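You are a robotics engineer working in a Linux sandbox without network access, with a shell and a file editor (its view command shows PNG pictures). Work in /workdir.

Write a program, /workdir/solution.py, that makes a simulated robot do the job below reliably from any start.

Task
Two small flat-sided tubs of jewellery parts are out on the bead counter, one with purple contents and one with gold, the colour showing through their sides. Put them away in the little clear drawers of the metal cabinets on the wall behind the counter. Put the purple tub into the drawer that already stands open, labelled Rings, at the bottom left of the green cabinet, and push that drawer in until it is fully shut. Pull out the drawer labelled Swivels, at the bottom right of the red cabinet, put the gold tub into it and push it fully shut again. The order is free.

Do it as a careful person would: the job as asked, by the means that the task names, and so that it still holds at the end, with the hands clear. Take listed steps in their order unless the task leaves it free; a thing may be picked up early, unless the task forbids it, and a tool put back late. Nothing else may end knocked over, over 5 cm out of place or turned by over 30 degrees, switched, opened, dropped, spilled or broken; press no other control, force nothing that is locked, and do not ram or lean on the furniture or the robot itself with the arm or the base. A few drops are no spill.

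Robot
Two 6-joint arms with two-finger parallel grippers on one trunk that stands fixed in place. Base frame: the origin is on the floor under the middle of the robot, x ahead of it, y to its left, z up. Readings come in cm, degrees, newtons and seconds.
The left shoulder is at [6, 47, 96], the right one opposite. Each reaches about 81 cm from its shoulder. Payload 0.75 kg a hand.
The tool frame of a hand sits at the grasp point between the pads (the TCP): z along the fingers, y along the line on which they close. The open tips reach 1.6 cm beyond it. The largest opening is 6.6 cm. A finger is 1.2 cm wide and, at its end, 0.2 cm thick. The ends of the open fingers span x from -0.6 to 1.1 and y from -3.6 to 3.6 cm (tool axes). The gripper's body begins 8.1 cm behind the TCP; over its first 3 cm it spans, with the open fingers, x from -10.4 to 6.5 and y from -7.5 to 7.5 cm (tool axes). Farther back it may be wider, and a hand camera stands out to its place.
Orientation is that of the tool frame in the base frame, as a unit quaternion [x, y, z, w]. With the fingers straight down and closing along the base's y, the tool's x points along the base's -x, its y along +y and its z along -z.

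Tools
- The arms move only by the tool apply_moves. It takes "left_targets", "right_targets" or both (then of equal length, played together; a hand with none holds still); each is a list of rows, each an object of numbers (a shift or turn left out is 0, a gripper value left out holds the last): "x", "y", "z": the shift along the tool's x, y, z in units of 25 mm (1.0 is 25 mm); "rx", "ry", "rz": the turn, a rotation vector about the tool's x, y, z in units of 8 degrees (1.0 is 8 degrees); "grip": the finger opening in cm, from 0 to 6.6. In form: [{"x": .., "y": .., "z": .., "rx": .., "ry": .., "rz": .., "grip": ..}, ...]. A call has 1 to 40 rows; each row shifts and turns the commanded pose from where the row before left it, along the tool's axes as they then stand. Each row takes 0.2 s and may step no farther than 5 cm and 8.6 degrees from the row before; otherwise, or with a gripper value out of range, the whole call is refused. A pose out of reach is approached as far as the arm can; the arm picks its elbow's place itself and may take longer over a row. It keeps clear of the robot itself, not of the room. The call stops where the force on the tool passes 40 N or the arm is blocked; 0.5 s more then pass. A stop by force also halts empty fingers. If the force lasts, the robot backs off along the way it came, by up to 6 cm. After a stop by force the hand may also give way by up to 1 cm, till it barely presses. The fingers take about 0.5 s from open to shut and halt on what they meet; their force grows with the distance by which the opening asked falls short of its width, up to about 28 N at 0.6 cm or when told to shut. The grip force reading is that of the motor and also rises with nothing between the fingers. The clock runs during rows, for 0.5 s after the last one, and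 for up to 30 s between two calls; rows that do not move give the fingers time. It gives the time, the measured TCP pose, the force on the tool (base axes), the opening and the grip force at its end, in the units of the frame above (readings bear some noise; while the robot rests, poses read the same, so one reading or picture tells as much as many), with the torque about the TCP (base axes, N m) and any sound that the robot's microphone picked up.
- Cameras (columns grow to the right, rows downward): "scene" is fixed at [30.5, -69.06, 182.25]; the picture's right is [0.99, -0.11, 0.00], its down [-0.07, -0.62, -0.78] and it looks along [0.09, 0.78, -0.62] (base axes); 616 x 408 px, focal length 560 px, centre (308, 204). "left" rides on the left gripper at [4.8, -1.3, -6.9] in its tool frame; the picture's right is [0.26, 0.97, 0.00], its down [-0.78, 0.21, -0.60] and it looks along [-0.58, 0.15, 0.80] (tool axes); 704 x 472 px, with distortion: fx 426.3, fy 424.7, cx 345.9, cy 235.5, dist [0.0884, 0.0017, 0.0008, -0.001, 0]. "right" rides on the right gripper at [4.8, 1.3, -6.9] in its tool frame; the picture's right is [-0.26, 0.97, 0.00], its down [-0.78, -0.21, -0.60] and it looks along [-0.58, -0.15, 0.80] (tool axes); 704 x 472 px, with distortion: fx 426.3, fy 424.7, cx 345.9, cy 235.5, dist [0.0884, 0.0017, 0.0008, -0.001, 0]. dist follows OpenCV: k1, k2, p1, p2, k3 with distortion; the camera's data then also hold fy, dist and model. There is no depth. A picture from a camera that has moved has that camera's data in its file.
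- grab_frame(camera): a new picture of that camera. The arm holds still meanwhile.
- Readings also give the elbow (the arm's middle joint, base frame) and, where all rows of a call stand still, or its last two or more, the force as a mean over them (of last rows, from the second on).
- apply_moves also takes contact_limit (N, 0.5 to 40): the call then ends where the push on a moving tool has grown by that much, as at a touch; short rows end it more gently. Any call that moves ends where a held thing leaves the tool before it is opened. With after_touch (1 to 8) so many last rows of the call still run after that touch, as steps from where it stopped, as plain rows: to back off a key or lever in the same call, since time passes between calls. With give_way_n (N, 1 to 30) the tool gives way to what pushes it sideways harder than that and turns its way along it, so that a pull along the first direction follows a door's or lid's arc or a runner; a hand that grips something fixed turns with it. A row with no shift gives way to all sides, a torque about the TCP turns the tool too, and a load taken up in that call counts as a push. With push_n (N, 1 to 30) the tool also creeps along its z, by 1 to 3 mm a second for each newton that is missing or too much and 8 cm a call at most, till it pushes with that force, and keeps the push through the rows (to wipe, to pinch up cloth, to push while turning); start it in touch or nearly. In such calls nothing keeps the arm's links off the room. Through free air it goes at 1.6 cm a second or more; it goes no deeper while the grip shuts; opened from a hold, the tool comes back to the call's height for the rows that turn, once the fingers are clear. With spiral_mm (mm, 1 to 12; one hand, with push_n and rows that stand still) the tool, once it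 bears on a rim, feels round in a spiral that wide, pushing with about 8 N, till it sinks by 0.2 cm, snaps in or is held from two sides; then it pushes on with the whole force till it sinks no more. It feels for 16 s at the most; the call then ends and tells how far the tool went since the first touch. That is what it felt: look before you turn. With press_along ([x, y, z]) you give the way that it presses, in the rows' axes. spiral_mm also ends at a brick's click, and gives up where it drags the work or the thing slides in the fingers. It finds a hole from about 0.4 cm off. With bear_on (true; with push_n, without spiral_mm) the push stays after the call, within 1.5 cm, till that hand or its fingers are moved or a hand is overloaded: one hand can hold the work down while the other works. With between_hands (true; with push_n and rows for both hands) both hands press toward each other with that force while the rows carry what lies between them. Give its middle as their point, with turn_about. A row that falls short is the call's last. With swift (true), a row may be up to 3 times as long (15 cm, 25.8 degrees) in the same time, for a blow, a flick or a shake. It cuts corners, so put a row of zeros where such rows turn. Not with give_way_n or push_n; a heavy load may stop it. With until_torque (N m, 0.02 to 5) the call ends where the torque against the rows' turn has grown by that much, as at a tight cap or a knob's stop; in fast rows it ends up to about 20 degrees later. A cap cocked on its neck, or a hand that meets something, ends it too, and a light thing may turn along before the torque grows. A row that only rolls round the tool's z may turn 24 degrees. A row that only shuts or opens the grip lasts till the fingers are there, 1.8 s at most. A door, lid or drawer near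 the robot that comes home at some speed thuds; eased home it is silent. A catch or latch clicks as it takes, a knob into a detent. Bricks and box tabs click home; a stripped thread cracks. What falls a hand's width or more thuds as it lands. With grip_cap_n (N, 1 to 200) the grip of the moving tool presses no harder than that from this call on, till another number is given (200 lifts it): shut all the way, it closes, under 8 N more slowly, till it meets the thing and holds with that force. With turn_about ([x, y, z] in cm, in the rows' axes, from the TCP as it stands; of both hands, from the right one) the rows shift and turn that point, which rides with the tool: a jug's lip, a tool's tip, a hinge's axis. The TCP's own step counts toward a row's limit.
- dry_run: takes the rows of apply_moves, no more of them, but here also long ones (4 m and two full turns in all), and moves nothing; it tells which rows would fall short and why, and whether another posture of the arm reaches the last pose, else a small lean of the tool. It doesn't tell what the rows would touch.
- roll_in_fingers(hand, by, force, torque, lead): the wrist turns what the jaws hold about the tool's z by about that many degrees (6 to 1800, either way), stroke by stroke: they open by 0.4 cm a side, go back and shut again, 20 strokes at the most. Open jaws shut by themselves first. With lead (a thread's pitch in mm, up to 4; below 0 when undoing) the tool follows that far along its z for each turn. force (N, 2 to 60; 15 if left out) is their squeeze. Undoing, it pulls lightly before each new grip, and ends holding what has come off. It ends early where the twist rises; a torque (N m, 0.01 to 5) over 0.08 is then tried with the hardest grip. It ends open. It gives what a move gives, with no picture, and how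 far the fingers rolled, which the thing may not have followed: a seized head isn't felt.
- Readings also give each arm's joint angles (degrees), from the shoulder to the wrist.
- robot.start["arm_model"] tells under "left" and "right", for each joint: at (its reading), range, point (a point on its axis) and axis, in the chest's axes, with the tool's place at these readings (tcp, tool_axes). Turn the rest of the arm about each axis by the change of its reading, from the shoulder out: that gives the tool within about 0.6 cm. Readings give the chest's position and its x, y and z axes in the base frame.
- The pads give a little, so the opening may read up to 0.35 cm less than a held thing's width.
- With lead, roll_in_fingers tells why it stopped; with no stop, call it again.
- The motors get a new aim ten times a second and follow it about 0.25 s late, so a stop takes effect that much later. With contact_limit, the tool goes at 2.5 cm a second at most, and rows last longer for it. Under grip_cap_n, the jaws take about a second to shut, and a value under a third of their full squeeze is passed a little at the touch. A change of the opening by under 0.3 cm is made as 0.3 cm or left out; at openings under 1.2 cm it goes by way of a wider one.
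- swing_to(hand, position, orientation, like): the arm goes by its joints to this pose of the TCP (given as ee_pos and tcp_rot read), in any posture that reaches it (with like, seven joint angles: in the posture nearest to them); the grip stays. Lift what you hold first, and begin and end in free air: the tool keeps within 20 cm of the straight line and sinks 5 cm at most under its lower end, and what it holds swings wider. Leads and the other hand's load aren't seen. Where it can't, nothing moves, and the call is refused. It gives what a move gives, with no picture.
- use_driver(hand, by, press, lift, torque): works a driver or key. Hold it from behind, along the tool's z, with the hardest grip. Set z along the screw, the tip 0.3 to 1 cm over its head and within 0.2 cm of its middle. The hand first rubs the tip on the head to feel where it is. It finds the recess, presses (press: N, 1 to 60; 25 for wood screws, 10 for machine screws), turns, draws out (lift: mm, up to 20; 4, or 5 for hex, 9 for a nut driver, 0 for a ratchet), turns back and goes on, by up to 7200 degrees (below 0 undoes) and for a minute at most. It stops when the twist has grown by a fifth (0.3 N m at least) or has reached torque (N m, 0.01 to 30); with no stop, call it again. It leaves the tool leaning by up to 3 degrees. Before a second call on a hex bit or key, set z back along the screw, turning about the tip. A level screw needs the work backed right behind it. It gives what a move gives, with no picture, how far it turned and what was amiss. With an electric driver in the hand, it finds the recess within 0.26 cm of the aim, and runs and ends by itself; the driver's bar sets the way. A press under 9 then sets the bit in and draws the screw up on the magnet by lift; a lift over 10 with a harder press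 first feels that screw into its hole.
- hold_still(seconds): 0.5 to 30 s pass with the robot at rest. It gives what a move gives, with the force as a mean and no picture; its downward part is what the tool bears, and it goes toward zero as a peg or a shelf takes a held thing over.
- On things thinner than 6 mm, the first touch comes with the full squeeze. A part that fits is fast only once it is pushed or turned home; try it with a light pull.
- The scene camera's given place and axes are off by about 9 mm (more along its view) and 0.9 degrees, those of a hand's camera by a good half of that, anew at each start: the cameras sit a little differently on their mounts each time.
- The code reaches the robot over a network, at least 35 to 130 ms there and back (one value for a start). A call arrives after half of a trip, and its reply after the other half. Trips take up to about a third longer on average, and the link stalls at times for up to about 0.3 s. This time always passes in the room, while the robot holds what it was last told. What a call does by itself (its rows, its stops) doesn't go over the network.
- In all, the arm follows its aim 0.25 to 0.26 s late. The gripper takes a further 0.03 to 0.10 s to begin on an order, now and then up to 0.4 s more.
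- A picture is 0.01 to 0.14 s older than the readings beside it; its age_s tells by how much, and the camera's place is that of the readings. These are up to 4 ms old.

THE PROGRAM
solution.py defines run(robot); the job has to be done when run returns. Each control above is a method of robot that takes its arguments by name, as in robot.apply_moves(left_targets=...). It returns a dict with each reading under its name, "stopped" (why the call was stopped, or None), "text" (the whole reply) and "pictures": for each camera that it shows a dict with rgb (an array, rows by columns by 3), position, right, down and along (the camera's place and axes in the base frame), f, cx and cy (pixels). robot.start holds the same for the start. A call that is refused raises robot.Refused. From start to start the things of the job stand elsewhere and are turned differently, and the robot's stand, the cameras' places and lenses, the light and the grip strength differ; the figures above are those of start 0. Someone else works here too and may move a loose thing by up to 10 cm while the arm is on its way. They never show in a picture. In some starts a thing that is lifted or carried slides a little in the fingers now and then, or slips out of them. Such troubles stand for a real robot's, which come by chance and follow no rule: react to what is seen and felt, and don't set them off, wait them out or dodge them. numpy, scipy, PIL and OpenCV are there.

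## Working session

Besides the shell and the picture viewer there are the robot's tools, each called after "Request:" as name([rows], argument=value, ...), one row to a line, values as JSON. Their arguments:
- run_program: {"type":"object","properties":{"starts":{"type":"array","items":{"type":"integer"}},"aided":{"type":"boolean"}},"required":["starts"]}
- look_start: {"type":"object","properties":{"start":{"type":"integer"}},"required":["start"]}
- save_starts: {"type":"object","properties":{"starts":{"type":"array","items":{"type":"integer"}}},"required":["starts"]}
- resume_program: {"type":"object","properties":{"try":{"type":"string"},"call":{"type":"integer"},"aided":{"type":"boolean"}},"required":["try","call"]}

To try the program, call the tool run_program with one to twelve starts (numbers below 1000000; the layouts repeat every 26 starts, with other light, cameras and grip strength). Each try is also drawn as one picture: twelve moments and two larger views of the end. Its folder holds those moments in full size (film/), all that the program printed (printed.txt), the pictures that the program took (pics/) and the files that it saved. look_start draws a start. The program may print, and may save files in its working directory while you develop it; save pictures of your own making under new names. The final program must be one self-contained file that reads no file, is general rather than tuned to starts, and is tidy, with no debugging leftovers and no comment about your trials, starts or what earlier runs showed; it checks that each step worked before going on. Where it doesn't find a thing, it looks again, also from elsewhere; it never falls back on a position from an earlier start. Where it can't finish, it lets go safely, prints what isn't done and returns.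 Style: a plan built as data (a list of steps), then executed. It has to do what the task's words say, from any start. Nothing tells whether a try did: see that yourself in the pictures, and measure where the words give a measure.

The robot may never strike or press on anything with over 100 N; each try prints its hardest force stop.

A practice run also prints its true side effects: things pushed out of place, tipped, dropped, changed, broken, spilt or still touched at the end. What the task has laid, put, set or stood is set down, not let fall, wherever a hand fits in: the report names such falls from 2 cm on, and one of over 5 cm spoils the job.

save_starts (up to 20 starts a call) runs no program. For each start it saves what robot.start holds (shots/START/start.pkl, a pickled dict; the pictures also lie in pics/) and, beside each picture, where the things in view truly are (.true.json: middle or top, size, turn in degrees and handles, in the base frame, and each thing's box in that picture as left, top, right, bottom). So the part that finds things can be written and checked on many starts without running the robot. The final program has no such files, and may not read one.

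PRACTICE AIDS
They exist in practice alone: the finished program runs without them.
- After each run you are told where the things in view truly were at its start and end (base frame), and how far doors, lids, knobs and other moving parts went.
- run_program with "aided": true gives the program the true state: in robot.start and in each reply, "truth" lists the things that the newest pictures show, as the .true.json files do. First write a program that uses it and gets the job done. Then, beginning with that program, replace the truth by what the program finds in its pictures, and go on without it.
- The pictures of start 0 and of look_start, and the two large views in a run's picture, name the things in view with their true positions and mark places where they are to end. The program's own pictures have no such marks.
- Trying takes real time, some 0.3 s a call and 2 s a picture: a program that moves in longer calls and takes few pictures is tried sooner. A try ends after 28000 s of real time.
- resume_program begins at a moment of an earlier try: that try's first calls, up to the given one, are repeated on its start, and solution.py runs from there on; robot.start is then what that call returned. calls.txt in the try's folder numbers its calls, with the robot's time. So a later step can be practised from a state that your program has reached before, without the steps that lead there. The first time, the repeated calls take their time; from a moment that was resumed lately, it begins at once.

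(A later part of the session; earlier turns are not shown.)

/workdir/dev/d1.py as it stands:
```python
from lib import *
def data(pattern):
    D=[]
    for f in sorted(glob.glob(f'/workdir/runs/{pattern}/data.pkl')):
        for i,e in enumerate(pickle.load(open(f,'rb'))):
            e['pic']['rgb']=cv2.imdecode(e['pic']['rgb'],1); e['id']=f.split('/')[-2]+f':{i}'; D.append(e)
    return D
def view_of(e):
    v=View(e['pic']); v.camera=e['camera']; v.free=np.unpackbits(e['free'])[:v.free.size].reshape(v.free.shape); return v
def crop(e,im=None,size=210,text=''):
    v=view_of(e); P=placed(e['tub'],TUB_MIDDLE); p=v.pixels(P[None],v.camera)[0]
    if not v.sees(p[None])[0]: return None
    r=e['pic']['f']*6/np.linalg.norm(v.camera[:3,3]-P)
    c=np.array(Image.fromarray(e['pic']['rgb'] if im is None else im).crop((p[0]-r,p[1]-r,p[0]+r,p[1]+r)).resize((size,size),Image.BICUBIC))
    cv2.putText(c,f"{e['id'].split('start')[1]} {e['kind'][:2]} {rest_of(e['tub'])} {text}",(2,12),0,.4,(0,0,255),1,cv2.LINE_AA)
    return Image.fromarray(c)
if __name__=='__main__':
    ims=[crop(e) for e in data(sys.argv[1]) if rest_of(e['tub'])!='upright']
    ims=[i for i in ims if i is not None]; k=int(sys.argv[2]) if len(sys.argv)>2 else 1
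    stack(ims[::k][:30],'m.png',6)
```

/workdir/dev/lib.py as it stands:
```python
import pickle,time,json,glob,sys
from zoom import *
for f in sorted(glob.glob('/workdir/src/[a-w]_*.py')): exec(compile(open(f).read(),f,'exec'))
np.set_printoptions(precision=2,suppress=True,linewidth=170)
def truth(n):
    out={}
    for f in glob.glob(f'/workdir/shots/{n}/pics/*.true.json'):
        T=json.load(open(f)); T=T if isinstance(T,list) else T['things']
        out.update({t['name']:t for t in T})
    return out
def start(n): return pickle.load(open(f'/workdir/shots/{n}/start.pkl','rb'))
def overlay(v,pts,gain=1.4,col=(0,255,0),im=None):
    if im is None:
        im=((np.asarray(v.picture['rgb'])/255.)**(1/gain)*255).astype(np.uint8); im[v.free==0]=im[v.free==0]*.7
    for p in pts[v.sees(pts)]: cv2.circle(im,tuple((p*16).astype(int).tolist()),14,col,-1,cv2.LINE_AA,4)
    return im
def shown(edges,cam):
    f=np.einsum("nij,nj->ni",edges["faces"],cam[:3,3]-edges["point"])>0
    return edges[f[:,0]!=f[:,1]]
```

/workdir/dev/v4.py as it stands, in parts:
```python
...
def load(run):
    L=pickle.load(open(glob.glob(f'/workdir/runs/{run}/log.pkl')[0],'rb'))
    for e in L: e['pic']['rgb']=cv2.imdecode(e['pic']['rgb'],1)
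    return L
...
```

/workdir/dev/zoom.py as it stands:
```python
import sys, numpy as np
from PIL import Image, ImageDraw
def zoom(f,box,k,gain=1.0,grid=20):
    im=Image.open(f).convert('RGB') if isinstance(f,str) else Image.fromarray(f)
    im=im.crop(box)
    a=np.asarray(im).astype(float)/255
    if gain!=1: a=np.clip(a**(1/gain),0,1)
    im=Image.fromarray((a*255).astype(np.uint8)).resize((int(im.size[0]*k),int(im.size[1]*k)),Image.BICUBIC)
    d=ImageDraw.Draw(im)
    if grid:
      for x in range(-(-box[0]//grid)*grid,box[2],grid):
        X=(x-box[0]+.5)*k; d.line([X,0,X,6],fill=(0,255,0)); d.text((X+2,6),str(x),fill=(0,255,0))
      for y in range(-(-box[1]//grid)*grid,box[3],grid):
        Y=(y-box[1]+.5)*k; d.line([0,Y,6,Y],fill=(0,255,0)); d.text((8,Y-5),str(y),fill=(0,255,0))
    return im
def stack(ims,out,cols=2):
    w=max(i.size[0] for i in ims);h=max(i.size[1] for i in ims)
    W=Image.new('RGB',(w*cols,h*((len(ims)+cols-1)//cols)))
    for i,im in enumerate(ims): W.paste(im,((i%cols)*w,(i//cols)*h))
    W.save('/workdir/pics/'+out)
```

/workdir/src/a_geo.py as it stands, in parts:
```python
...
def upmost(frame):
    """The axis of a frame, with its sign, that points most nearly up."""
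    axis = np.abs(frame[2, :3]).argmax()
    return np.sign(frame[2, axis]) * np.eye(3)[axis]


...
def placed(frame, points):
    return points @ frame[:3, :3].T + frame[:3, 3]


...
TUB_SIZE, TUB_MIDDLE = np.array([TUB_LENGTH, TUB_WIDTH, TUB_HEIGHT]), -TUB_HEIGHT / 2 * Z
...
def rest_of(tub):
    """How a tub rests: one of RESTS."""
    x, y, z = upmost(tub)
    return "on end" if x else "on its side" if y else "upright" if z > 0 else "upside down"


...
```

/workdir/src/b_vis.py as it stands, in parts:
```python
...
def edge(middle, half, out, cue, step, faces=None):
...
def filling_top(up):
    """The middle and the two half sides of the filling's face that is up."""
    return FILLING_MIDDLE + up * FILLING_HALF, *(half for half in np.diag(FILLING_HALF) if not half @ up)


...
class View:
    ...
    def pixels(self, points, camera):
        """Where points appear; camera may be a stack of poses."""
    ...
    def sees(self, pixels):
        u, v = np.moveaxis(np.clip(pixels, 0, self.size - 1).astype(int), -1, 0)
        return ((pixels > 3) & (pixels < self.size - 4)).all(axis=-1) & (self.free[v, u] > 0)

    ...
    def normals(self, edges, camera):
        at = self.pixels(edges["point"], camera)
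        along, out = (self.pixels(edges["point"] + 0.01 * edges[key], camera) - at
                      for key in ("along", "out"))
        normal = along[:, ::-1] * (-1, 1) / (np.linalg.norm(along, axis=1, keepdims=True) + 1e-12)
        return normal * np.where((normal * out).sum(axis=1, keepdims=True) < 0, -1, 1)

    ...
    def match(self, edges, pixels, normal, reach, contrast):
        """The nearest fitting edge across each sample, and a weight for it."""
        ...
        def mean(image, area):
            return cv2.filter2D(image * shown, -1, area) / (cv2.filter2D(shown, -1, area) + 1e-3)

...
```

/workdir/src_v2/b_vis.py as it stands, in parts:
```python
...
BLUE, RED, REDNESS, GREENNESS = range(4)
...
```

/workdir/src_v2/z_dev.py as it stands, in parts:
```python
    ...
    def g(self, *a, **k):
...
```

```bash
cd /tmp/bash_jobs.1000/0681cc74f2de; cat stderr; sed 's/\[ */[/g; s/  */ /g' stdout | cut -c1-190
```

```text
real	10m44.435s
user	20m24.874s
sys	0m21.963s
10.390094898948984
12:0 ho p ight 
12:1 ne p ight 
12:2 se p end | WRONG on its side d0.8 b0.44 77/55 sh0.73 u1.00 sd0.26 [0.13 0.37]
12:3 se p end | ok b0.54 84/47 sh0.87 u1.00 sd0.33 [0.35 0.66]| other [35. -21.] end 20 sh0.61 u0.48 sd0.11 [0.09 -0.01]
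12:5 ho p end | ok b0.52 77/43 sh0.83 u1.00 sd0.27 [0.25 0.57]| other [36. 16.] ide 45 sh0.68 u0.98 sd0.37 [-0.03 0.07]| other [22. 1.] ide 52 sh0.73 u0.98 sd0.10 [0.05 0.07]| other [22. -3.
12:6 ne p end | ok b0.54 59/58 sh0.72 u1.00 sd0.32 [0.25 0.58]
12:7 se p ide | ok b0.57 100/60 sh1.00 u1.00 sd0.40 [0.27 0.5 ]
12:8 se p ide | ok b0.52 100/0 sh1.00 u1.00 sd0.30 [0.21 0.44]| other [45. -19.] end 26 sh0.61 u0.63 sd0.21 [0.06 -0.02]| other [22. 2.] its 2 sh0.65 u0.03 sd0.05 [0.14 0.11]
12:10 ho p ide | ok b0.44 98/0 sh0.99 u1.00 sd0.18 [0.1 0.31]
12:11 ne p ide | ok b0.46 93/0 sh0.97 u1.00 sd0.21 [0.08 0.3 ]
12:12 se p end | ok b0.52 106/96 sh0.97 u1.00 sd0.34 [0.37 0.7 ]| other [38. -20.] its 42 sh0.60 u0.96 sd0.09 [0.06 0.01]| other [42. -21.] ide 20 sh0.61 u0.53 sd0.19 [0.12 -0.06]| other [22
12:13 se p end | ok b0.51 106/69 sh0.97 u1.00 sd0.29 [0.33 0.65]
12:15 ho p end | ok b0.53 77/0 sh0.83 u1.00 sd0.35 [0.38 0.69]| other [23. 5.] its 64 sh0.67 u1.00 sd0.05 [0.03 0.06]| other [23. 9.] its 45 sh0.62 u0.80 sd0.14 [0.04 0.03]
12:16 ne p end | ok b0.55 60/58 sh0.73 u1.00 sd0.38 [0.39 0.71]| other [24. 6.] its 49 sh0.63 u1.00 sd0.09 [0.06 0.06]
0:0 ho g ight 
0:1 ne g ight 
0:2 se g end | ok b0.57 81/58 sh0.89 u0.91 sd0.31 [0.24 -0.77]| other [40. -21.] ide 23 sh0.63 u0.58 sd0.18 [0.07 -0.04]
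0:3 se g end | ok b0.56 99/75 sh0.97 u0.94 sd0.30 [0.16 -0.71]| other [35. -21.] end 24 sh0.62 u0.56 sd0.11 [0.06 -0.03]
0:4 se g end | ok b0.57 82/54 sh0.90 u0.90 sd0.31 [0.23 -0.77]| other [37. -21.] its 44 sh0.61 u0.95 sd0.09 [0.04 0.01]
0:6 ho g end | ok b0.56 80/59 sh0.88 u0.93 sd0.34 [0.2 -0.78]
0:7 ne g end | ok b0.57 95/57 sh0.96 u0.92 sd0.36 [0.22 -0.8 ]| ok b0.21 37/0 sh0.66 u0.76 sd0.35 [0.22 -0.59]
0:8 se g its | ok b0.61 115/83 sh0.94 u0.89 sd0.38 [0.11 -0.34]
0:9 se g its | ok b0.60 126/98 sh0.99 u0.90 sd0.38 [0.11 -0.34]| other [59. -3.] its 59 sh0.64 u1.00 sd0.04 [0.07 -0.06]
0:10 se g its | ok b0.59 91/67 sh0.94 u0.72 sd0.36 [0.2 -0.44]
0:12 ho g its | ok b0.61 120/47 sh0.98 u0.87 sd0.40 [0.19 -0.45]
0:13 ne g its | ok b0.62 107/0 sh0.94 u0.84 sd0.41 [0.21 -0.44]| WRONG on end d0.7 b0.24 36/0 sh0.62 u0.83 sd0.42 [0.21 -0.45]
0:14 se g end | ok b0.54 47/40 sh0.71 u0.82 sd0.39 [0.18 -0.46]| other [39. -6.] ide 50 sh0.71 u1.00 sd0.02 [-0.01 0.05]
0:15 se g end | ok b0.55 45/0 sh0.70 u0.83 sd0.39 [0.18 -0.47]| other [39. -6.] ide 50 sh0.71 u1.00 sd0.02 [-0.01 0.05]
0:16 se g end | ok b0.55 43/37 sh0.68 u0.84 sd0.39 [0.18 -0.47]| other [39. -6.] ide 50 sh0.71 u1.00 sd0.02 [-0.01 0.05]
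0:18 ho g end | ok b0.60 60/48 sh0.78 u0.88 sd0.40 [0.15 -0.48]| other [37. 31.] end 37 sh0.60 u1.00 sd0.27 [0.27 -1.66]
0:19 ne g end | ok b0.62 88/66 sh0.95 u0.88 sd0.43 [0.19 -0.56]
0:20 se g ide | ok b0.64 60/49 sh0.84 u0.84 sd0.38 [0.25 -0.74]| other [35. -21.] end 22 sh0.61 u0.54 sd0.12 [0.07 -0.04]
0:21 se g ide | ok b0.65 58/48 sh0.81 u0.88 sd0.39 [0.23 -0.71]| other [36. -21.] end 23 sh0.63 u0.52 sd0.12 [0.06 -0.03]
0:22 se g ide | ok b0.64 80/50 sh0.93 u0.93 sd0.39 [0.17 -0.66]| other [36. -22.] end 22 sh0.62 u0.51 sd0.13 [0.06 -0.04]
0:24 ho p ight | other [30. -2.] end 35 sh0.60 u0.94 sd0.38 [0.15 -0.65]
0:25 ne p ight 
0:26 se p end | other [33. 4.] end 63 sh0.79 u0.91 sd0.33 [0.28 -0.76]| ok b0.51 63/48 sh0.75 u1.00 sd0.28 [0.29 0.55]
0:27 se p end | other [33. 4.] end 62 sh0.79 u0.90 sd0.33 [0.29 -0.77]| ok b0.51 60/47 sh0.73 u1.00 sd0.28 [0.3 0.56]
0:28 se p end | other [29. 0.] ide 74 sh0.93 u0.86 sd0.38 [0.25 -0.71]| ok b0.52 81/0 sh0.85 u1.00 sd0.33 [0.36 0.62]| other [35. -21.] end 21 sh0.61 u0.52 sd0.11 [0.07 -0.04]
0:30 ho p end | ok b0.53 95/52 sh0.92 u1.00 sd0.36 [0.37 0.66]| other [32. 3.] end 38 sh0.66 u0.91 sd0.41 [0.28 -0.74]
0:31 ne p end | ok b0.54 106/46 sh0.97 u1.00 sd0.34 [0.34 0.62]| WRONG on end d0.3 b0.24 44/0 sh0.62 u1.00 sd0.46 [0.29 0.52]
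0:32 se p end F | other [30. 0.] ide 69 sh0.89 u0.87 sd0.39 [0.21 -0.7 ]| WRONG on its side d0.7 b0.48 95/82 sh0.81 u1.00 sd0.23 [0.18 0.41]| other [40. -20.] end 28 sh0.65 u0.62 sd0.13 [0.0
0:33 se p end F | WRONG on end d0.3 b0.52 59/50 sh0.72 u1.00 sd0.31 [0.33 0.6 ]| other [32. 4.] end 56 sh0.97 u0.90 sd0.31 [0.32 -0.88]
0:34 se p end F | other [29. 0.] ide 84 sh0.99 u0.85 sd0.38 [0.25 -0.71]| WRONG on end d0.2 b0.49 70/63 sh0.82 u1.00 sd0.27 [0.28 0.55]| other [35. -21.] end 27 sh0.63 u0.60 sd0.12 [0.05 -0.
11:0 ho g ight | other [24. 19.] its 59 sh0.66 u0.94 sd0.12 [0.12 -0.03]| other [22. 27.] ide 22 sh0.76 u0.57 sd0.19 [0.17 -0.06]| other [24. 23.] its 41 sh0.65 u0.68 sd0.18 [0.2 -0.27]
11:1 ne g ight | other [23. 16.] ide 26 sh0.61 u0.82 sd0.23 [0.18 -0.06]
11:2 se g end | ok b0.55 77/60 sh0.88 u0.90 sd0.29 [0.07 -0.38]| other [48. 27.] end 0 sh0.62 u0.00 sd0.05 [0.29 -0.38]
11:3 se g end | other [48. 33.] ide 44 sh0.66 u1.00 sd0.58 [0.32 -1.31]| other [49. 32.] ide 48 sh0.70 u0.99 sd0.69 [0.3 -1.32]| ok b0.50 82/71 sh0.96 u0.79 sd0.21 [0. -0.05]
11:4 se g end | other [48. 34.] ide 50 sh0.71 u1.00 sd0.52 [0.34 -1.88]| ok b0.55 85/83 sh0.99 u0.77 sd0.29 [0. -0.3]| other [49. 32.] ide 49 sh0.70 u1.00 sd0.57 [0.32 -1.88]
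11:6 ho g end | WRONG on its side d0.9 b0.53 93/83 sh0.85 u0.90 sd0.35 [0. -0.21]
11:7 ne g end | WRONG on its side d0.6 b0.59 62/53 sh0.69 u0.89 sd0.44 [0. -0.41]| ok b0.30 39/0 sh0.62 u0.88 sd0.43 [0. -0.44]
11:8 se g its | ok b0.58 124/39 sh0.99 u0.89 sd0.38 [0.2 -0.79]| other [48. 33.] ide 53 sh0.73 u1.00 sd0.56 [0.32 -1.44]| other [47. 33.] ide 44 sh0.67 u0.98 sd0.56 [0.33 -1.27]
11:9 se g its | ok b0.54 112/69 sh0.97 u0.82 sd0.24 [0. -0.19]
11:10 se g its | other [49. 34.] ide 48 sh0.69 u1.00 sd0.35 [0.35 -2.21]| other [49. 33.] ide 58 sh0.76 u1.00 sd0.37 [0.33 -2.11]| ok b0.55 128/74 sh0.99 u0.91 sd0.38 [0.2 -0.81]| other [48.
11:12 ho g its | ok b0.55 80/60 sh0.78 u0.90 sd0.37 [0.3 -0.84]
11:13 ne g its | ok b0.55 109/49 sh0.92 u0.93 sd0.39 [0.3 -0.84]
11:14 se g end | ok b0.58 85/79 sh0.92 u0.90 sd0.32 [0.22 -0.83]
11:15 se g end | ok b0.59 65/54 sh0.80 u0.89 sd0.32 [0.25 -0.82]
11:16 se g end | ok b0.57 89/65 sh0.95 u0.88 sd0.31 [0.29 -0.83]| other [49. 32.] ide 54 sh0.76 u1.00 sd0.21 [0.32 -1.45]| other [49. 33.] ide 49 sh0.70 u1.00 sd0.26 [0.33 -1.57]| other [24.
11:18 ho g end | ok b0.58 64/58 sh0.79 u0.91 sd0.34 [0.21 -0.85]
11:19 ne g end | WRONG on end d0.5 b0.61 53/49 sh0.72 u0.91 sd0.36 [0.28 -0.88]
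11:20 se g ide | other [35. 16.] ide 88 sh1.00 u0.88 sd0.39 [0.05 -0.67]| other [22. 15.] ide 33 sh0.67 u0.74 sd0.09 [0.14 0.02] MISS
11:22 se g ide | other [35. 16.] ide 79 sh0.95 u0.87 sd0.40 [0.2 -0.71]| other [47. 31.] ide 37 sh0.71 u1.00 sd0.41 [0.31 -1.5 ] MISS
18:0 ho g ight 
18:1 ne g ight 
18:2 se g end F | WRONG on its side d0.8 b0.58 48/43 sh0.63 u0.86 sd0.38 [0.27 -0.62]
18:3 se g end F | ok b0.58 90/70 sh0.96 u0.87 sd0.38 [0.18 -0.47]| other [46. 32.] ide 54 sh0.74 u1.00 sd0.27 [0.31 -1.64]
18:4 se g end F | other [46. 35.] ide 47 sh0.69 u0.98 sd0.38 [0.33 -1.77]| other [44. 29.] its 60 sh0.65 u1.00 sd0.30 [0.31 -1.45]| ok b0.55 95/63 sh0.97 u0.89 sd0.32 [0.1 -0.38]| other [46.
18:6 ho p ight | other [32. 5.] end 51 sh0.74 u0.84 sd0.42 [0.23 -0.53]
18:7 ne p ight INVIS 
22:0 ho g ight | other [30. 5.] ide 53 sh0.90 u0.99 sd0.11 [0.01 0.05]| other [26. 13.] its 3 sh0.63 u0.05 sd0.06 [0.11 0.07]| other [26. 16.] its 1 sh0.67 u0.02 sd0.06 [0.11 0.06]
22:1 ne g ight 
22:2 se g end | ok b0.61 88/75 sh0.96 u0.84 sd0.41 [0.21 -0.53]| other [23. -3.] ide 18 sh0.61 u0.48 sd0.21 [0.14 -0.01]
22:3 se g end | ok b0.59 93/80 sh0.97 u0.88 sd0.39 [0.17 -0.52]| other [24. -2.] its 19 sh0.65 u0.32 sd0.08 [0.05 0.01]| other [29. 5.] ide 47 sh0.78 u1.00 sd0.03 [0.01 0.05]
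22:4 se g end | ok b0.61 87/68 sh0.96 u0.84 sd0.41 [0.22 -0.52]| other [24. 1.] end 18 sh0.62 u0.41 sd0.07 [0.04 -0. ]| WRONG upside down d3.9 b0.31 27/0 sh0.60 u0.74 sd0.21 [0.27 -0.63]
22:6 ho g end | ok b0.61 58/54 sh0.79 u0.82 sd0.42 [0.26 -0.56]
22:7 ne g end | ok b0.62 83/53 sh0.92 u0.87 sd0.44 [0.25 -0.59]
22:8 se g its | ok b0.57 111/86 sh0.91 u0.93 sd0.30 [0.03 -0.31]| other [31. -11.] ide 28 sh0.60 u0.79 sd0.17 [0.24 -0.63]
22:9 se g its | other [38. 33.] its 57 sh0.72 u1.00 sd0.25 [0.32 -1.56]| ok b0.52 73/38 sh0.85 u0.82 sd0.35 [0.25 -0.59]| other [24. 3.] end 2 sh0.64 u0.05 sd0.08 [0.11 0.05]
22:10 se g its | ok b0.58 97/62 sh0.90 u0.84 sd0.33 [0.1 -0.37]
22:12 ho g its | ok b0.59 61/57 sh0.72 u0.81 sd0.41 [0.22 -0.47]
22:13 ne g its | ok b0.61 91/60 sh0.86 u0.85 sd0.42 [0.21 -0.45]| WRONG on end d1.4 b0.25 49/0 sh0.77 u0.75 sd0.40 [0.26 -0.46]| WRONG on end d2.0 b0.25 1/0 sh0.62 u0.03 sd0.07 [0.24 -0.34]
22:14 se g end | ok b0.59 79/76 sh0.91 u0.85 sd0.40 [0.21 -0.57]| other [38. 34.] its 58 sh0.70 u1.00 sd0.27 [0.31 -1.59]
22:15 se g end | ok b0.55 79/64 sh0.88 u0.90 sd0.34 [0.11 -0.42]| other [30. 5.] ide 47 sh0.88 u1.00 sd0.19 [0.01 0.04]
22:16 se g end | ok b0.59 73/52 sh0.90 u0.80 sd0.39 [0.26 -0.6 ]
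22:18 ho g end | ok b0.58 49/36 sh0.74 u0.80 sd0.41 [0.25 -0.55]
22:19 ne g end | ok b0.59 80/58 sh0.92 u0.84 sd0.43 [0.25 -0.56]
22:20 se g ide INVIS | other [37. -9.] its 76 sh0.75 u0.93 sd0.40 [0.14 -0.6 ]| other [33. -11.] ide 41 sh0.65 u0.97 sd0.27 [0.24 -0.67] MISS
22:21 se g ide INVIS | other [35. -8.] ide 75 sh0.90 u0.92 sd0.36 [0.14 -0.55]| other [34. -10.] ide 51 sh0.74 u0.94 sd0.30 [0.23 -0.67] MISS
28:0 ho g ight | other [25. 27.] end 50 sh0.67 u1.00 sd0.06 [0.07 0.02]| other [25. 15.] end 22 sh0.63 u0.49 sd0.06 [0.07 0.04]
28:1 ne g ight 
28:2 se g end INVIS | other [47. 31.] ide 62 sh0.79 u1.00 sd0.24 [0.3 -1.64]| other [45. 32.] its 61 sh0.65 u1.00 sd0.25 [0.3 -1.47]| other [21. 16.] ide 24 sh0.68 u0.53 sd0.10 [0.05 0. ] MI
28:3 se g end | other [49. 36.] ide 57 sh0.76 u0.99 sd0.44 [0.24 -1.86]| ok b0.57 84/80 sh0.95 u0.84 sd0.36 [0.11 -0.52]| other [47. 31.] ide 66 sh0.81 u1.00 sd0.28 [0.29 -1.41]| other [47. 
28:4 se g end | ok b0.55 70/54 sh0.84 u0.89 sd0.32 [0.05 -0.43]
28:6 ho g end | ok b0.59 78/55 sh0.92 u0.83 sd0.43 [0.27 -0.67]| other [34. -2.] ide 65 sh0.95 u1.00 sd0.02 [0.06 -0.03]| other [26. 2.] its 2 sh0.66 u0.03 sd0.07 [0.17 -0.04]
28:7 ne g end | WRONG on its side d0.8 b0.59 62/46 sh0.70 u0.87 sd0.42 [0.29 -0.6 ]| other [27. 10.] its 69 sh0.70 u1.00 sd0.08 [0.14 -0.03]| other [27. 5.] its 53 sh0.62 u0.96 sd0.07 [0.17 
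28:8 se g its | ok b0.58 96/67 sh0.96 u0.72 sd0.37 [0.25 -0.52]
28:9 se g its | ok b0.60 89/75 sh0.88 u0.80 sd0.34 [0.1 -0.45]| other [46. 34.] ide 46 sh0.71 u1.00 sd0.39 [0.32 -1.42]| other [48. 30.] its 71 sh0.70 u1.00 sd0.37 [0.27 -1.25]
28:10 se g its | ok b0.59 92/73 sh0.92 u0.76 sd0.38 [0.28 -0.53]| other [48. 33.] ide 71 sh0.84 u1.00 sd0.26 [0.37 -1.51]| other [48. 32.] ide 72 sh0.85 u1.00 sd0.18 [0.38 -1.47]| other [33.
28:12 ho g its | ok b0.60 64/37 sh0.73 u0.84 sd0.40 [0.19 -0.52]| other [51. 35.] ide 40 sh0.64 u0.96 sd0.45 [0.23 -1.96]| other [48. 32.] ide 64 sh0.80 u1.00 sd0.23 [0.31 -1.68]| other [48.
28:13 ne g its | ok b0.61 105/49 sh0.94 u0.83 sd0.42 [0.19 -0.45]| other [44. 30.] end 47 sh0.74 u1.00 sd0.32 [0.28 -1.82]
28:14 se g end | ok b0.57 77/56 sh0.90 u0.84 sd0.39 [0.18 -0.6 ]| other [45. 32.] its 59 sh0.64 u1.00 sd0.31 [0.29 -1.59]| other [47. 34.] ide 35 sh0.69 u1.00 sd0.29 [0.31 -1.67]| other [45.
28:15 se g end | ok b0.55 65/55 sh0.94 u0.82 sd0.38 [0.22 -0.61]| other [45. 31.] its 55 sh0.62 u1.00 sd0.24 [0.29 -1.47]| other [46. 32.] its 56 sh0.62 u1.00 sd0.29 [0.29 -1.51]| other [46.
28:16 se g end | other [49. 35.] ide 50 sh0.71 u1.00 sd0.36 [0.25 -1.88]| other [49. 31.] its 55 sh0.63 u1.00 sd0.32 [0.27 -1.76]| ok b0.46 66/53 sh0.79 u0.93 sd0.18 [-0.02 -0.22]
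28:18 ho g end | ok b0.59 61/45 sh0.79 u0.87 sd0.42 [0.18 -0.57]| other [47. 29.] ide 34 sh0.63 u0.98 sd1.19 [0.29 -1.25]| other [24. 14.] its 13 sh0.65 u0.21 sd0.08 [0.07 0.02]
28:19 ne g end | ok b0.61 90/44 sh0.97 u0.85 sd0.44 [0.18 -0.58]
28:20 se g ide | ok b0.64 81/53 sh0.95 u0.89 sd0.38 [0.18 -0.71]| other [48. 32.] ide 62 sh0.79 u1.00 sd0.26 [0.3 -1.53]| other [48. 32.] ide 50 sh0.71 u1.00 sd0.29 [0.29 -1.52]| other [47. 
28:21 se g ide | ok b0.65 77/60 sh0.93 u0.89 sd0.38 [0.21 -0.75]| other [46. 31.] ide 48 sh0.70 u1.00 sd0.31 [0.28 -1.43]| other [45. 27.] end 38 sh0.62 u0.88 sd0.41 [0.28 -1.14]
28:22 se g ide | ok b0.65 92/68 sh1.00 u0.92 sd0.39 [0.19 -0.74]
28:24 ho p ight | other [23. 2.] its 17 sh0.68 u0.34 sd0.07 [0.09 0.05]
28:25 ne p ight 
28:26 se p end | other [34. 21.] its 65 sh0.85 u0.94 sd0.36 [0.24 -0.66]| other [45. 29.] its 53 sh0.60 u1.00 sd0.28 [0.28 -1.52]| ok b0.51 82/51 sh0.86 u1.00 sd0.27 [0.24 0.44]
28:27 se p end | other [36. 20.] end 59 sh0.77 u0.89 sd0.35 [0.26 -0.74]| other [46. 28.] its 53 sh0.68 u0.96 sd0.38 [0.29 -1.35]| ok b0.50 88/51 sh0.88 u1.00 sd0.26 [0.24 0.44]| other [45. 
28:28 se p end | other [36. 23.] ide 58 sh0.86 u0.88 sd0.37 [0.21 -0.73]| other [49. 36.] ide 55 sh0.75 u0.98 sd0.43 [0.25 -1.86]| other [48. 32.] ide 69 sh0.83 u1.00 sd0.30 [0.31 -1.62]| ok
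28:30 ho p end | other [35. 20.] its 44 sh0.63 u0.76 sd0.40 [0.26 -0.65]| ok b0.52 102/76 sh0.96 u1.00 sd0.30 [0.29 0.5 ]| other [45. 25.] end 37 sh0.64 u1.00 sd0.33 [0.32 -1.25]| other [45.
28:31 ne p end | other [36. 24.] ide 77 sh0.95 u0.85 sd0.40 [0.25 -0.78]| ok b0.55 86/72 sh0.88 u1.00 sd0.38 [0.32 0.58]| other [34. 18.] end 30 sh0.61 u0.81 sd0.45 [0.26 -0.64]
28:32 se p its | other [35. 23.] ide 73 sh0.94 u0.82 sd0.36 [0.24 -0.74]| other [45. 31.] its 65 sh0.68 u1.00 sd0.28 [0.27 -1.66]| ok b0.46 127/41 sh0.94 u1.00 sd0.19 [0.15 0.27]| other [44.
28:33 se p its | other [50. 36.] ide 52 sh0.73 u0.97 sd0.54 [0.23 -1.95]| other [47. 30.] its 59 sh0.64 u1.00 sd0.25 [0.35 -1.47]| ok b0.45 138/63 sh0.98 u1.00 sd0.19 [0.17 0.31]| other [48.
28:34 se p its | other [35. 23.] ide 57 sh0.81 u0.87 sd0.36 [0.23 -0.77]| other [45. 30.] its 56 sh0.62 u1.00 sd0.28 [0.28 -1.42]| ok b0.53 91/67 sh0.80 u1.00 sd0.37 [0.31 0.53]| other [48. 
33:0 ho g ight 
33:1 ne g ight 
```

```bash
cd /workdir/dev; export OMP_NUM_THREADS=1; cat > d7.py <<'E'
from d1 import *
R=sum([pickle.load(open(f'd5_{k}.pkl','rb')) for k in (0,1)],[])
D={e['id']:e for e in data('01[45]*')}
def sides(up):
    m,a,b=filling_top(up); out=[]
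    for o,h in ((a,b),(b,a),(-a,b),(-b,a)):
        if o[2]<=0: out.append(edge(m+o,h,o,TINT,.15))
    if not up[2]:
        half=.2*Z; mid=up*TUB_SIZE/2-half; L=np.cross(up,Z)*TUB_SIZE/2
        out+= [edge(mid+half,L,half,BLUE,.15),edge(mid-half,L,-half,BLUE,.15)]
    return out
def support(v,t,E,con):
    cam=np.linalg.inv(t)@v.camera; px=v.pixels(E['point'],cam); ok=v.sees(px)
    if ok.sum()<.4*len(E): return np.nan,np.nan
    nrm=v.normals(E,cam); f,w=v.match(E,px,nrm,3,con)
    gap=((f-px)*nrm).sum(1)[ok]; w=w[ok]; k=np.linspace(-1,1,len(E))[ok]
    line=np.polyval(np.polyfit(k,gap,1,w=w+.01),k) if 0 else np.median(gap)
    return (w*(np.abs(gap-line)<.8)).mean(), (w*(np.abs(gap)<1.5)).mean()
rows=[]
for r in R:
    e=D[r['id']]; v=view_of(e); mid=placed(r['tub'],TUB_MIDDLE)
    for c,((p,b),res) in enumerate(zip(r['cands'],r['F'])):
        for t,sc,n,sh,ft in res:
            if sc==0: continue
            d=np.linalg.norm(placed(t,TUB_MIDDLE)-mid)
            ok=d<1.0 and rest_of(t)==rest_of(r['tub']) and (rest_of(t)=='upside down' or abs(t[:3,2]@r['tub'][:3,2])>.98 and (r['fell'] or t[:3,2]@r['tub'][:3,2]>0))
            tubs=[np.array(o['centre'])-r['yr']*Y for k,o in r['others'].items() if k.endswith('tub')]
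            neartub=min(np.linalg.norm((placed(t,TUB_MIDDLE)-q)[:2]) for q in tubs)<5
            S={con:np.array([support(v,t,E,con) for E in sides(upmost(t))]) for con in (.08,.15,.25)}
            rows.append(dict(id=r['id'],c=c,b=b,ok=ok,main=d<4 and rest_of(r['tub'])!='upright',neartub=neartub,S=S,sc=sc,sh=sh,ft=ft,rest=rest_of(t),t=t,kind=r['kind'],fell=r['fell']))
pickle.dump(rows,open('d7.pkl','wb'))
E
python d7.py; cat > d8.py <<'E'
from lib import *
from collections import defaultdict
rows=pickle.load(open('d7.pkl','rb'))
def ev(name,f,show=False):
    G=defaultdict(list)
    for r in rows:
        if r['b']>.38: G[r['id'],r['c']].append((f(r),r))
    good=[];bad=[];fp=[];marg=[]
    for k,L in G.items():
        s,r=max(L,key=lambda x:x[0])
        if r['main']:
            (good if r['ok'] else bad).append((s,k,r['rest']))
            if r['ok']: marg.append(s-max([x for x,q in L if not q['ok']],default=0))
        elif not r['neartub']: fp.append((s,k))
    print(name,'ok',len(good),np.percentile([g[0] for g in good],[0,5,20,50]),'marg',np.percentile(marg,[5,20,50]),'bad',len(bad),'fp',np.sort([x[0] for x in fp])[-4:])
    if show: print([(round(s,2),k[0][9:],r) for s,k,r in bad])
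for con in (.08,.15,.25):
    for j in (0,1):
        S=lambda r: np.nan_to_num(r['S'][con][:,j],nan=.5)
        ev(f'{con} {j} min3',lambda r:S(r)[:3].min()*r['ft'][0])
        ev(f'{con} {j} gm',lambda r:np.exp(np.log(S(r)+.02).mean())*r['ft'][0])
        ev(f'{con} {j} mix',lambda r:(S(r)[:3] if len(S(r))==5 else S(r)).min()*(np.mean(S(r)[3:]) if len(S(r))==5 else S(r).mean())*r['ft'][0],show=con==.15)
E
python d8.py
```

```text
0.08 0 min3 ok 68 [0.36 0.45 0.54 0.7 ] marg [0.01 0.07 0.31] bad 28 fp [0.57 0.59 0.6  0.88]
0.08 0 gm ok 89 [0.36 0.64 0.71 0.82] marg [0.07 0.16 0.36] bad 7 fp [0.66 0.69 0.71 0.89]
0.08 0 mix ok 88 [0.3  0.39 0.5  0.61] marg [0.05 0.22 0.37] bad 8 fp [0.32 0.34 0.36 0.85]
0.08 1 min3 ok 74 [0.29 0.46 0.63 0.78] marg [0.   0.07 0.33] bad 22 fp [0.79 0.87 0.88 0.9 ]
0.08 1 gm ok 86 [0.4  0.58 0.73 0.83] marg [0.08 0.19 0.37] bad 10 fp [0.81 0.82 0.83 0.89]
0.08 1 mix ok 92 [0.19 0.31 0.45 0.62] marg [0.08 0.17 0.36] bad 4 fp [0.51 0.59 0.63 0.88]
0.15 0 min3 ok 73 [0.   0.43 0.49 0.61] marg [0.01 0.03 0.32] bad 23 fp [0.5  0.5  0.62 0.84]
0.15 0 gm ok 91 [0.32 0.56 0.66 0.76] marg [0.04 0.18 0.38] bad 5 fp [0.63 0.7  0.73 0.88]
0.15 0 mix ok 90 [0.   0.3  0.38 0.52] marg [0.07 0.18 0.33] bad 6 fp [0.27 0.33 0.41 0.83]
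[(np.float64(0.03), '12:2', 'on end'), (np.float64(0.29), '0:21', 'on end'), (np.float64(0.47), '0:10', 'on end'), (np.float64(0.35), '11:3', 'on end'), (np.float64(0.13), '18:2', 'on its side'), (np.float64(0.0), '28:19', 'on its side')]
0.15 1 min3 ok 73 [0.36 0.46 0.58 0.69] marg [0.01 0.07 0.37] bad 23 fp [0.65 0.76 0.85 0.9 ]
0.15 1 gm ok 90 [0.32 0.48 0.62 0.77] marg [0.05 0.18 0.37] bad 6 fp [0.77 0.77 0.81 0.88]
0.15 1 mix ok 89 [0.16 0.25 0.35 0.55] marg [0.08 0.2  0.35] bad 7 fp [0.45 0.56 0.57 0.85]
[(np.float64(0.03), '12:2', 'on end'), (np.float64(0.21), '22:9', 'on end'), (np.float64(0.48), '11:3', 'on end'), (np.float64(0.44), '11:18', 'on end'), (np.float64(0.14), '18:2', 'on its side'), (np.float64(0.3), '28:7', 'on end'), (np.float64(0.03), '28:31', 'on its side')]
0.25 0 min3 ok 77 [0.   0.32 0.41 0.55] marg [0.01 0.1  0.31] bad 19 fp [0.5  0.5  0.62 0.8 ]
0.25 0 gm ok 91 [0.27 0.44 0.54 0.64] marg [0.06 0.17 0.34] bad 5 fp [0.57 0.66 0.74 0.87]
0.25 0 mix ok 91 [0.   0.14 0.23 0.35] marg [0.06 0.13 0.22] bad 5 fp [0.22 0.28 0.47 0.78]
0.25 1 min3 ok 74 [0.27 0.35 0.47 0.6 ] marg [0.02 0.12 0.35] bad 22 fp [0.55 0.76 0.8  0.89]
0.25 1 gm ok 90 [0.28 0.36 0.47 0.64] marg [0.07 0.16 0.32] bad 6 fp [0.72 0.73 0.76 0.87]
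0.25 1 mix ok 88 [0.05 0.12 0.23 0.35] marg [0.07 0.13 0.22] bad 8 fp [0.37 0.41 0.48 0.78]
```

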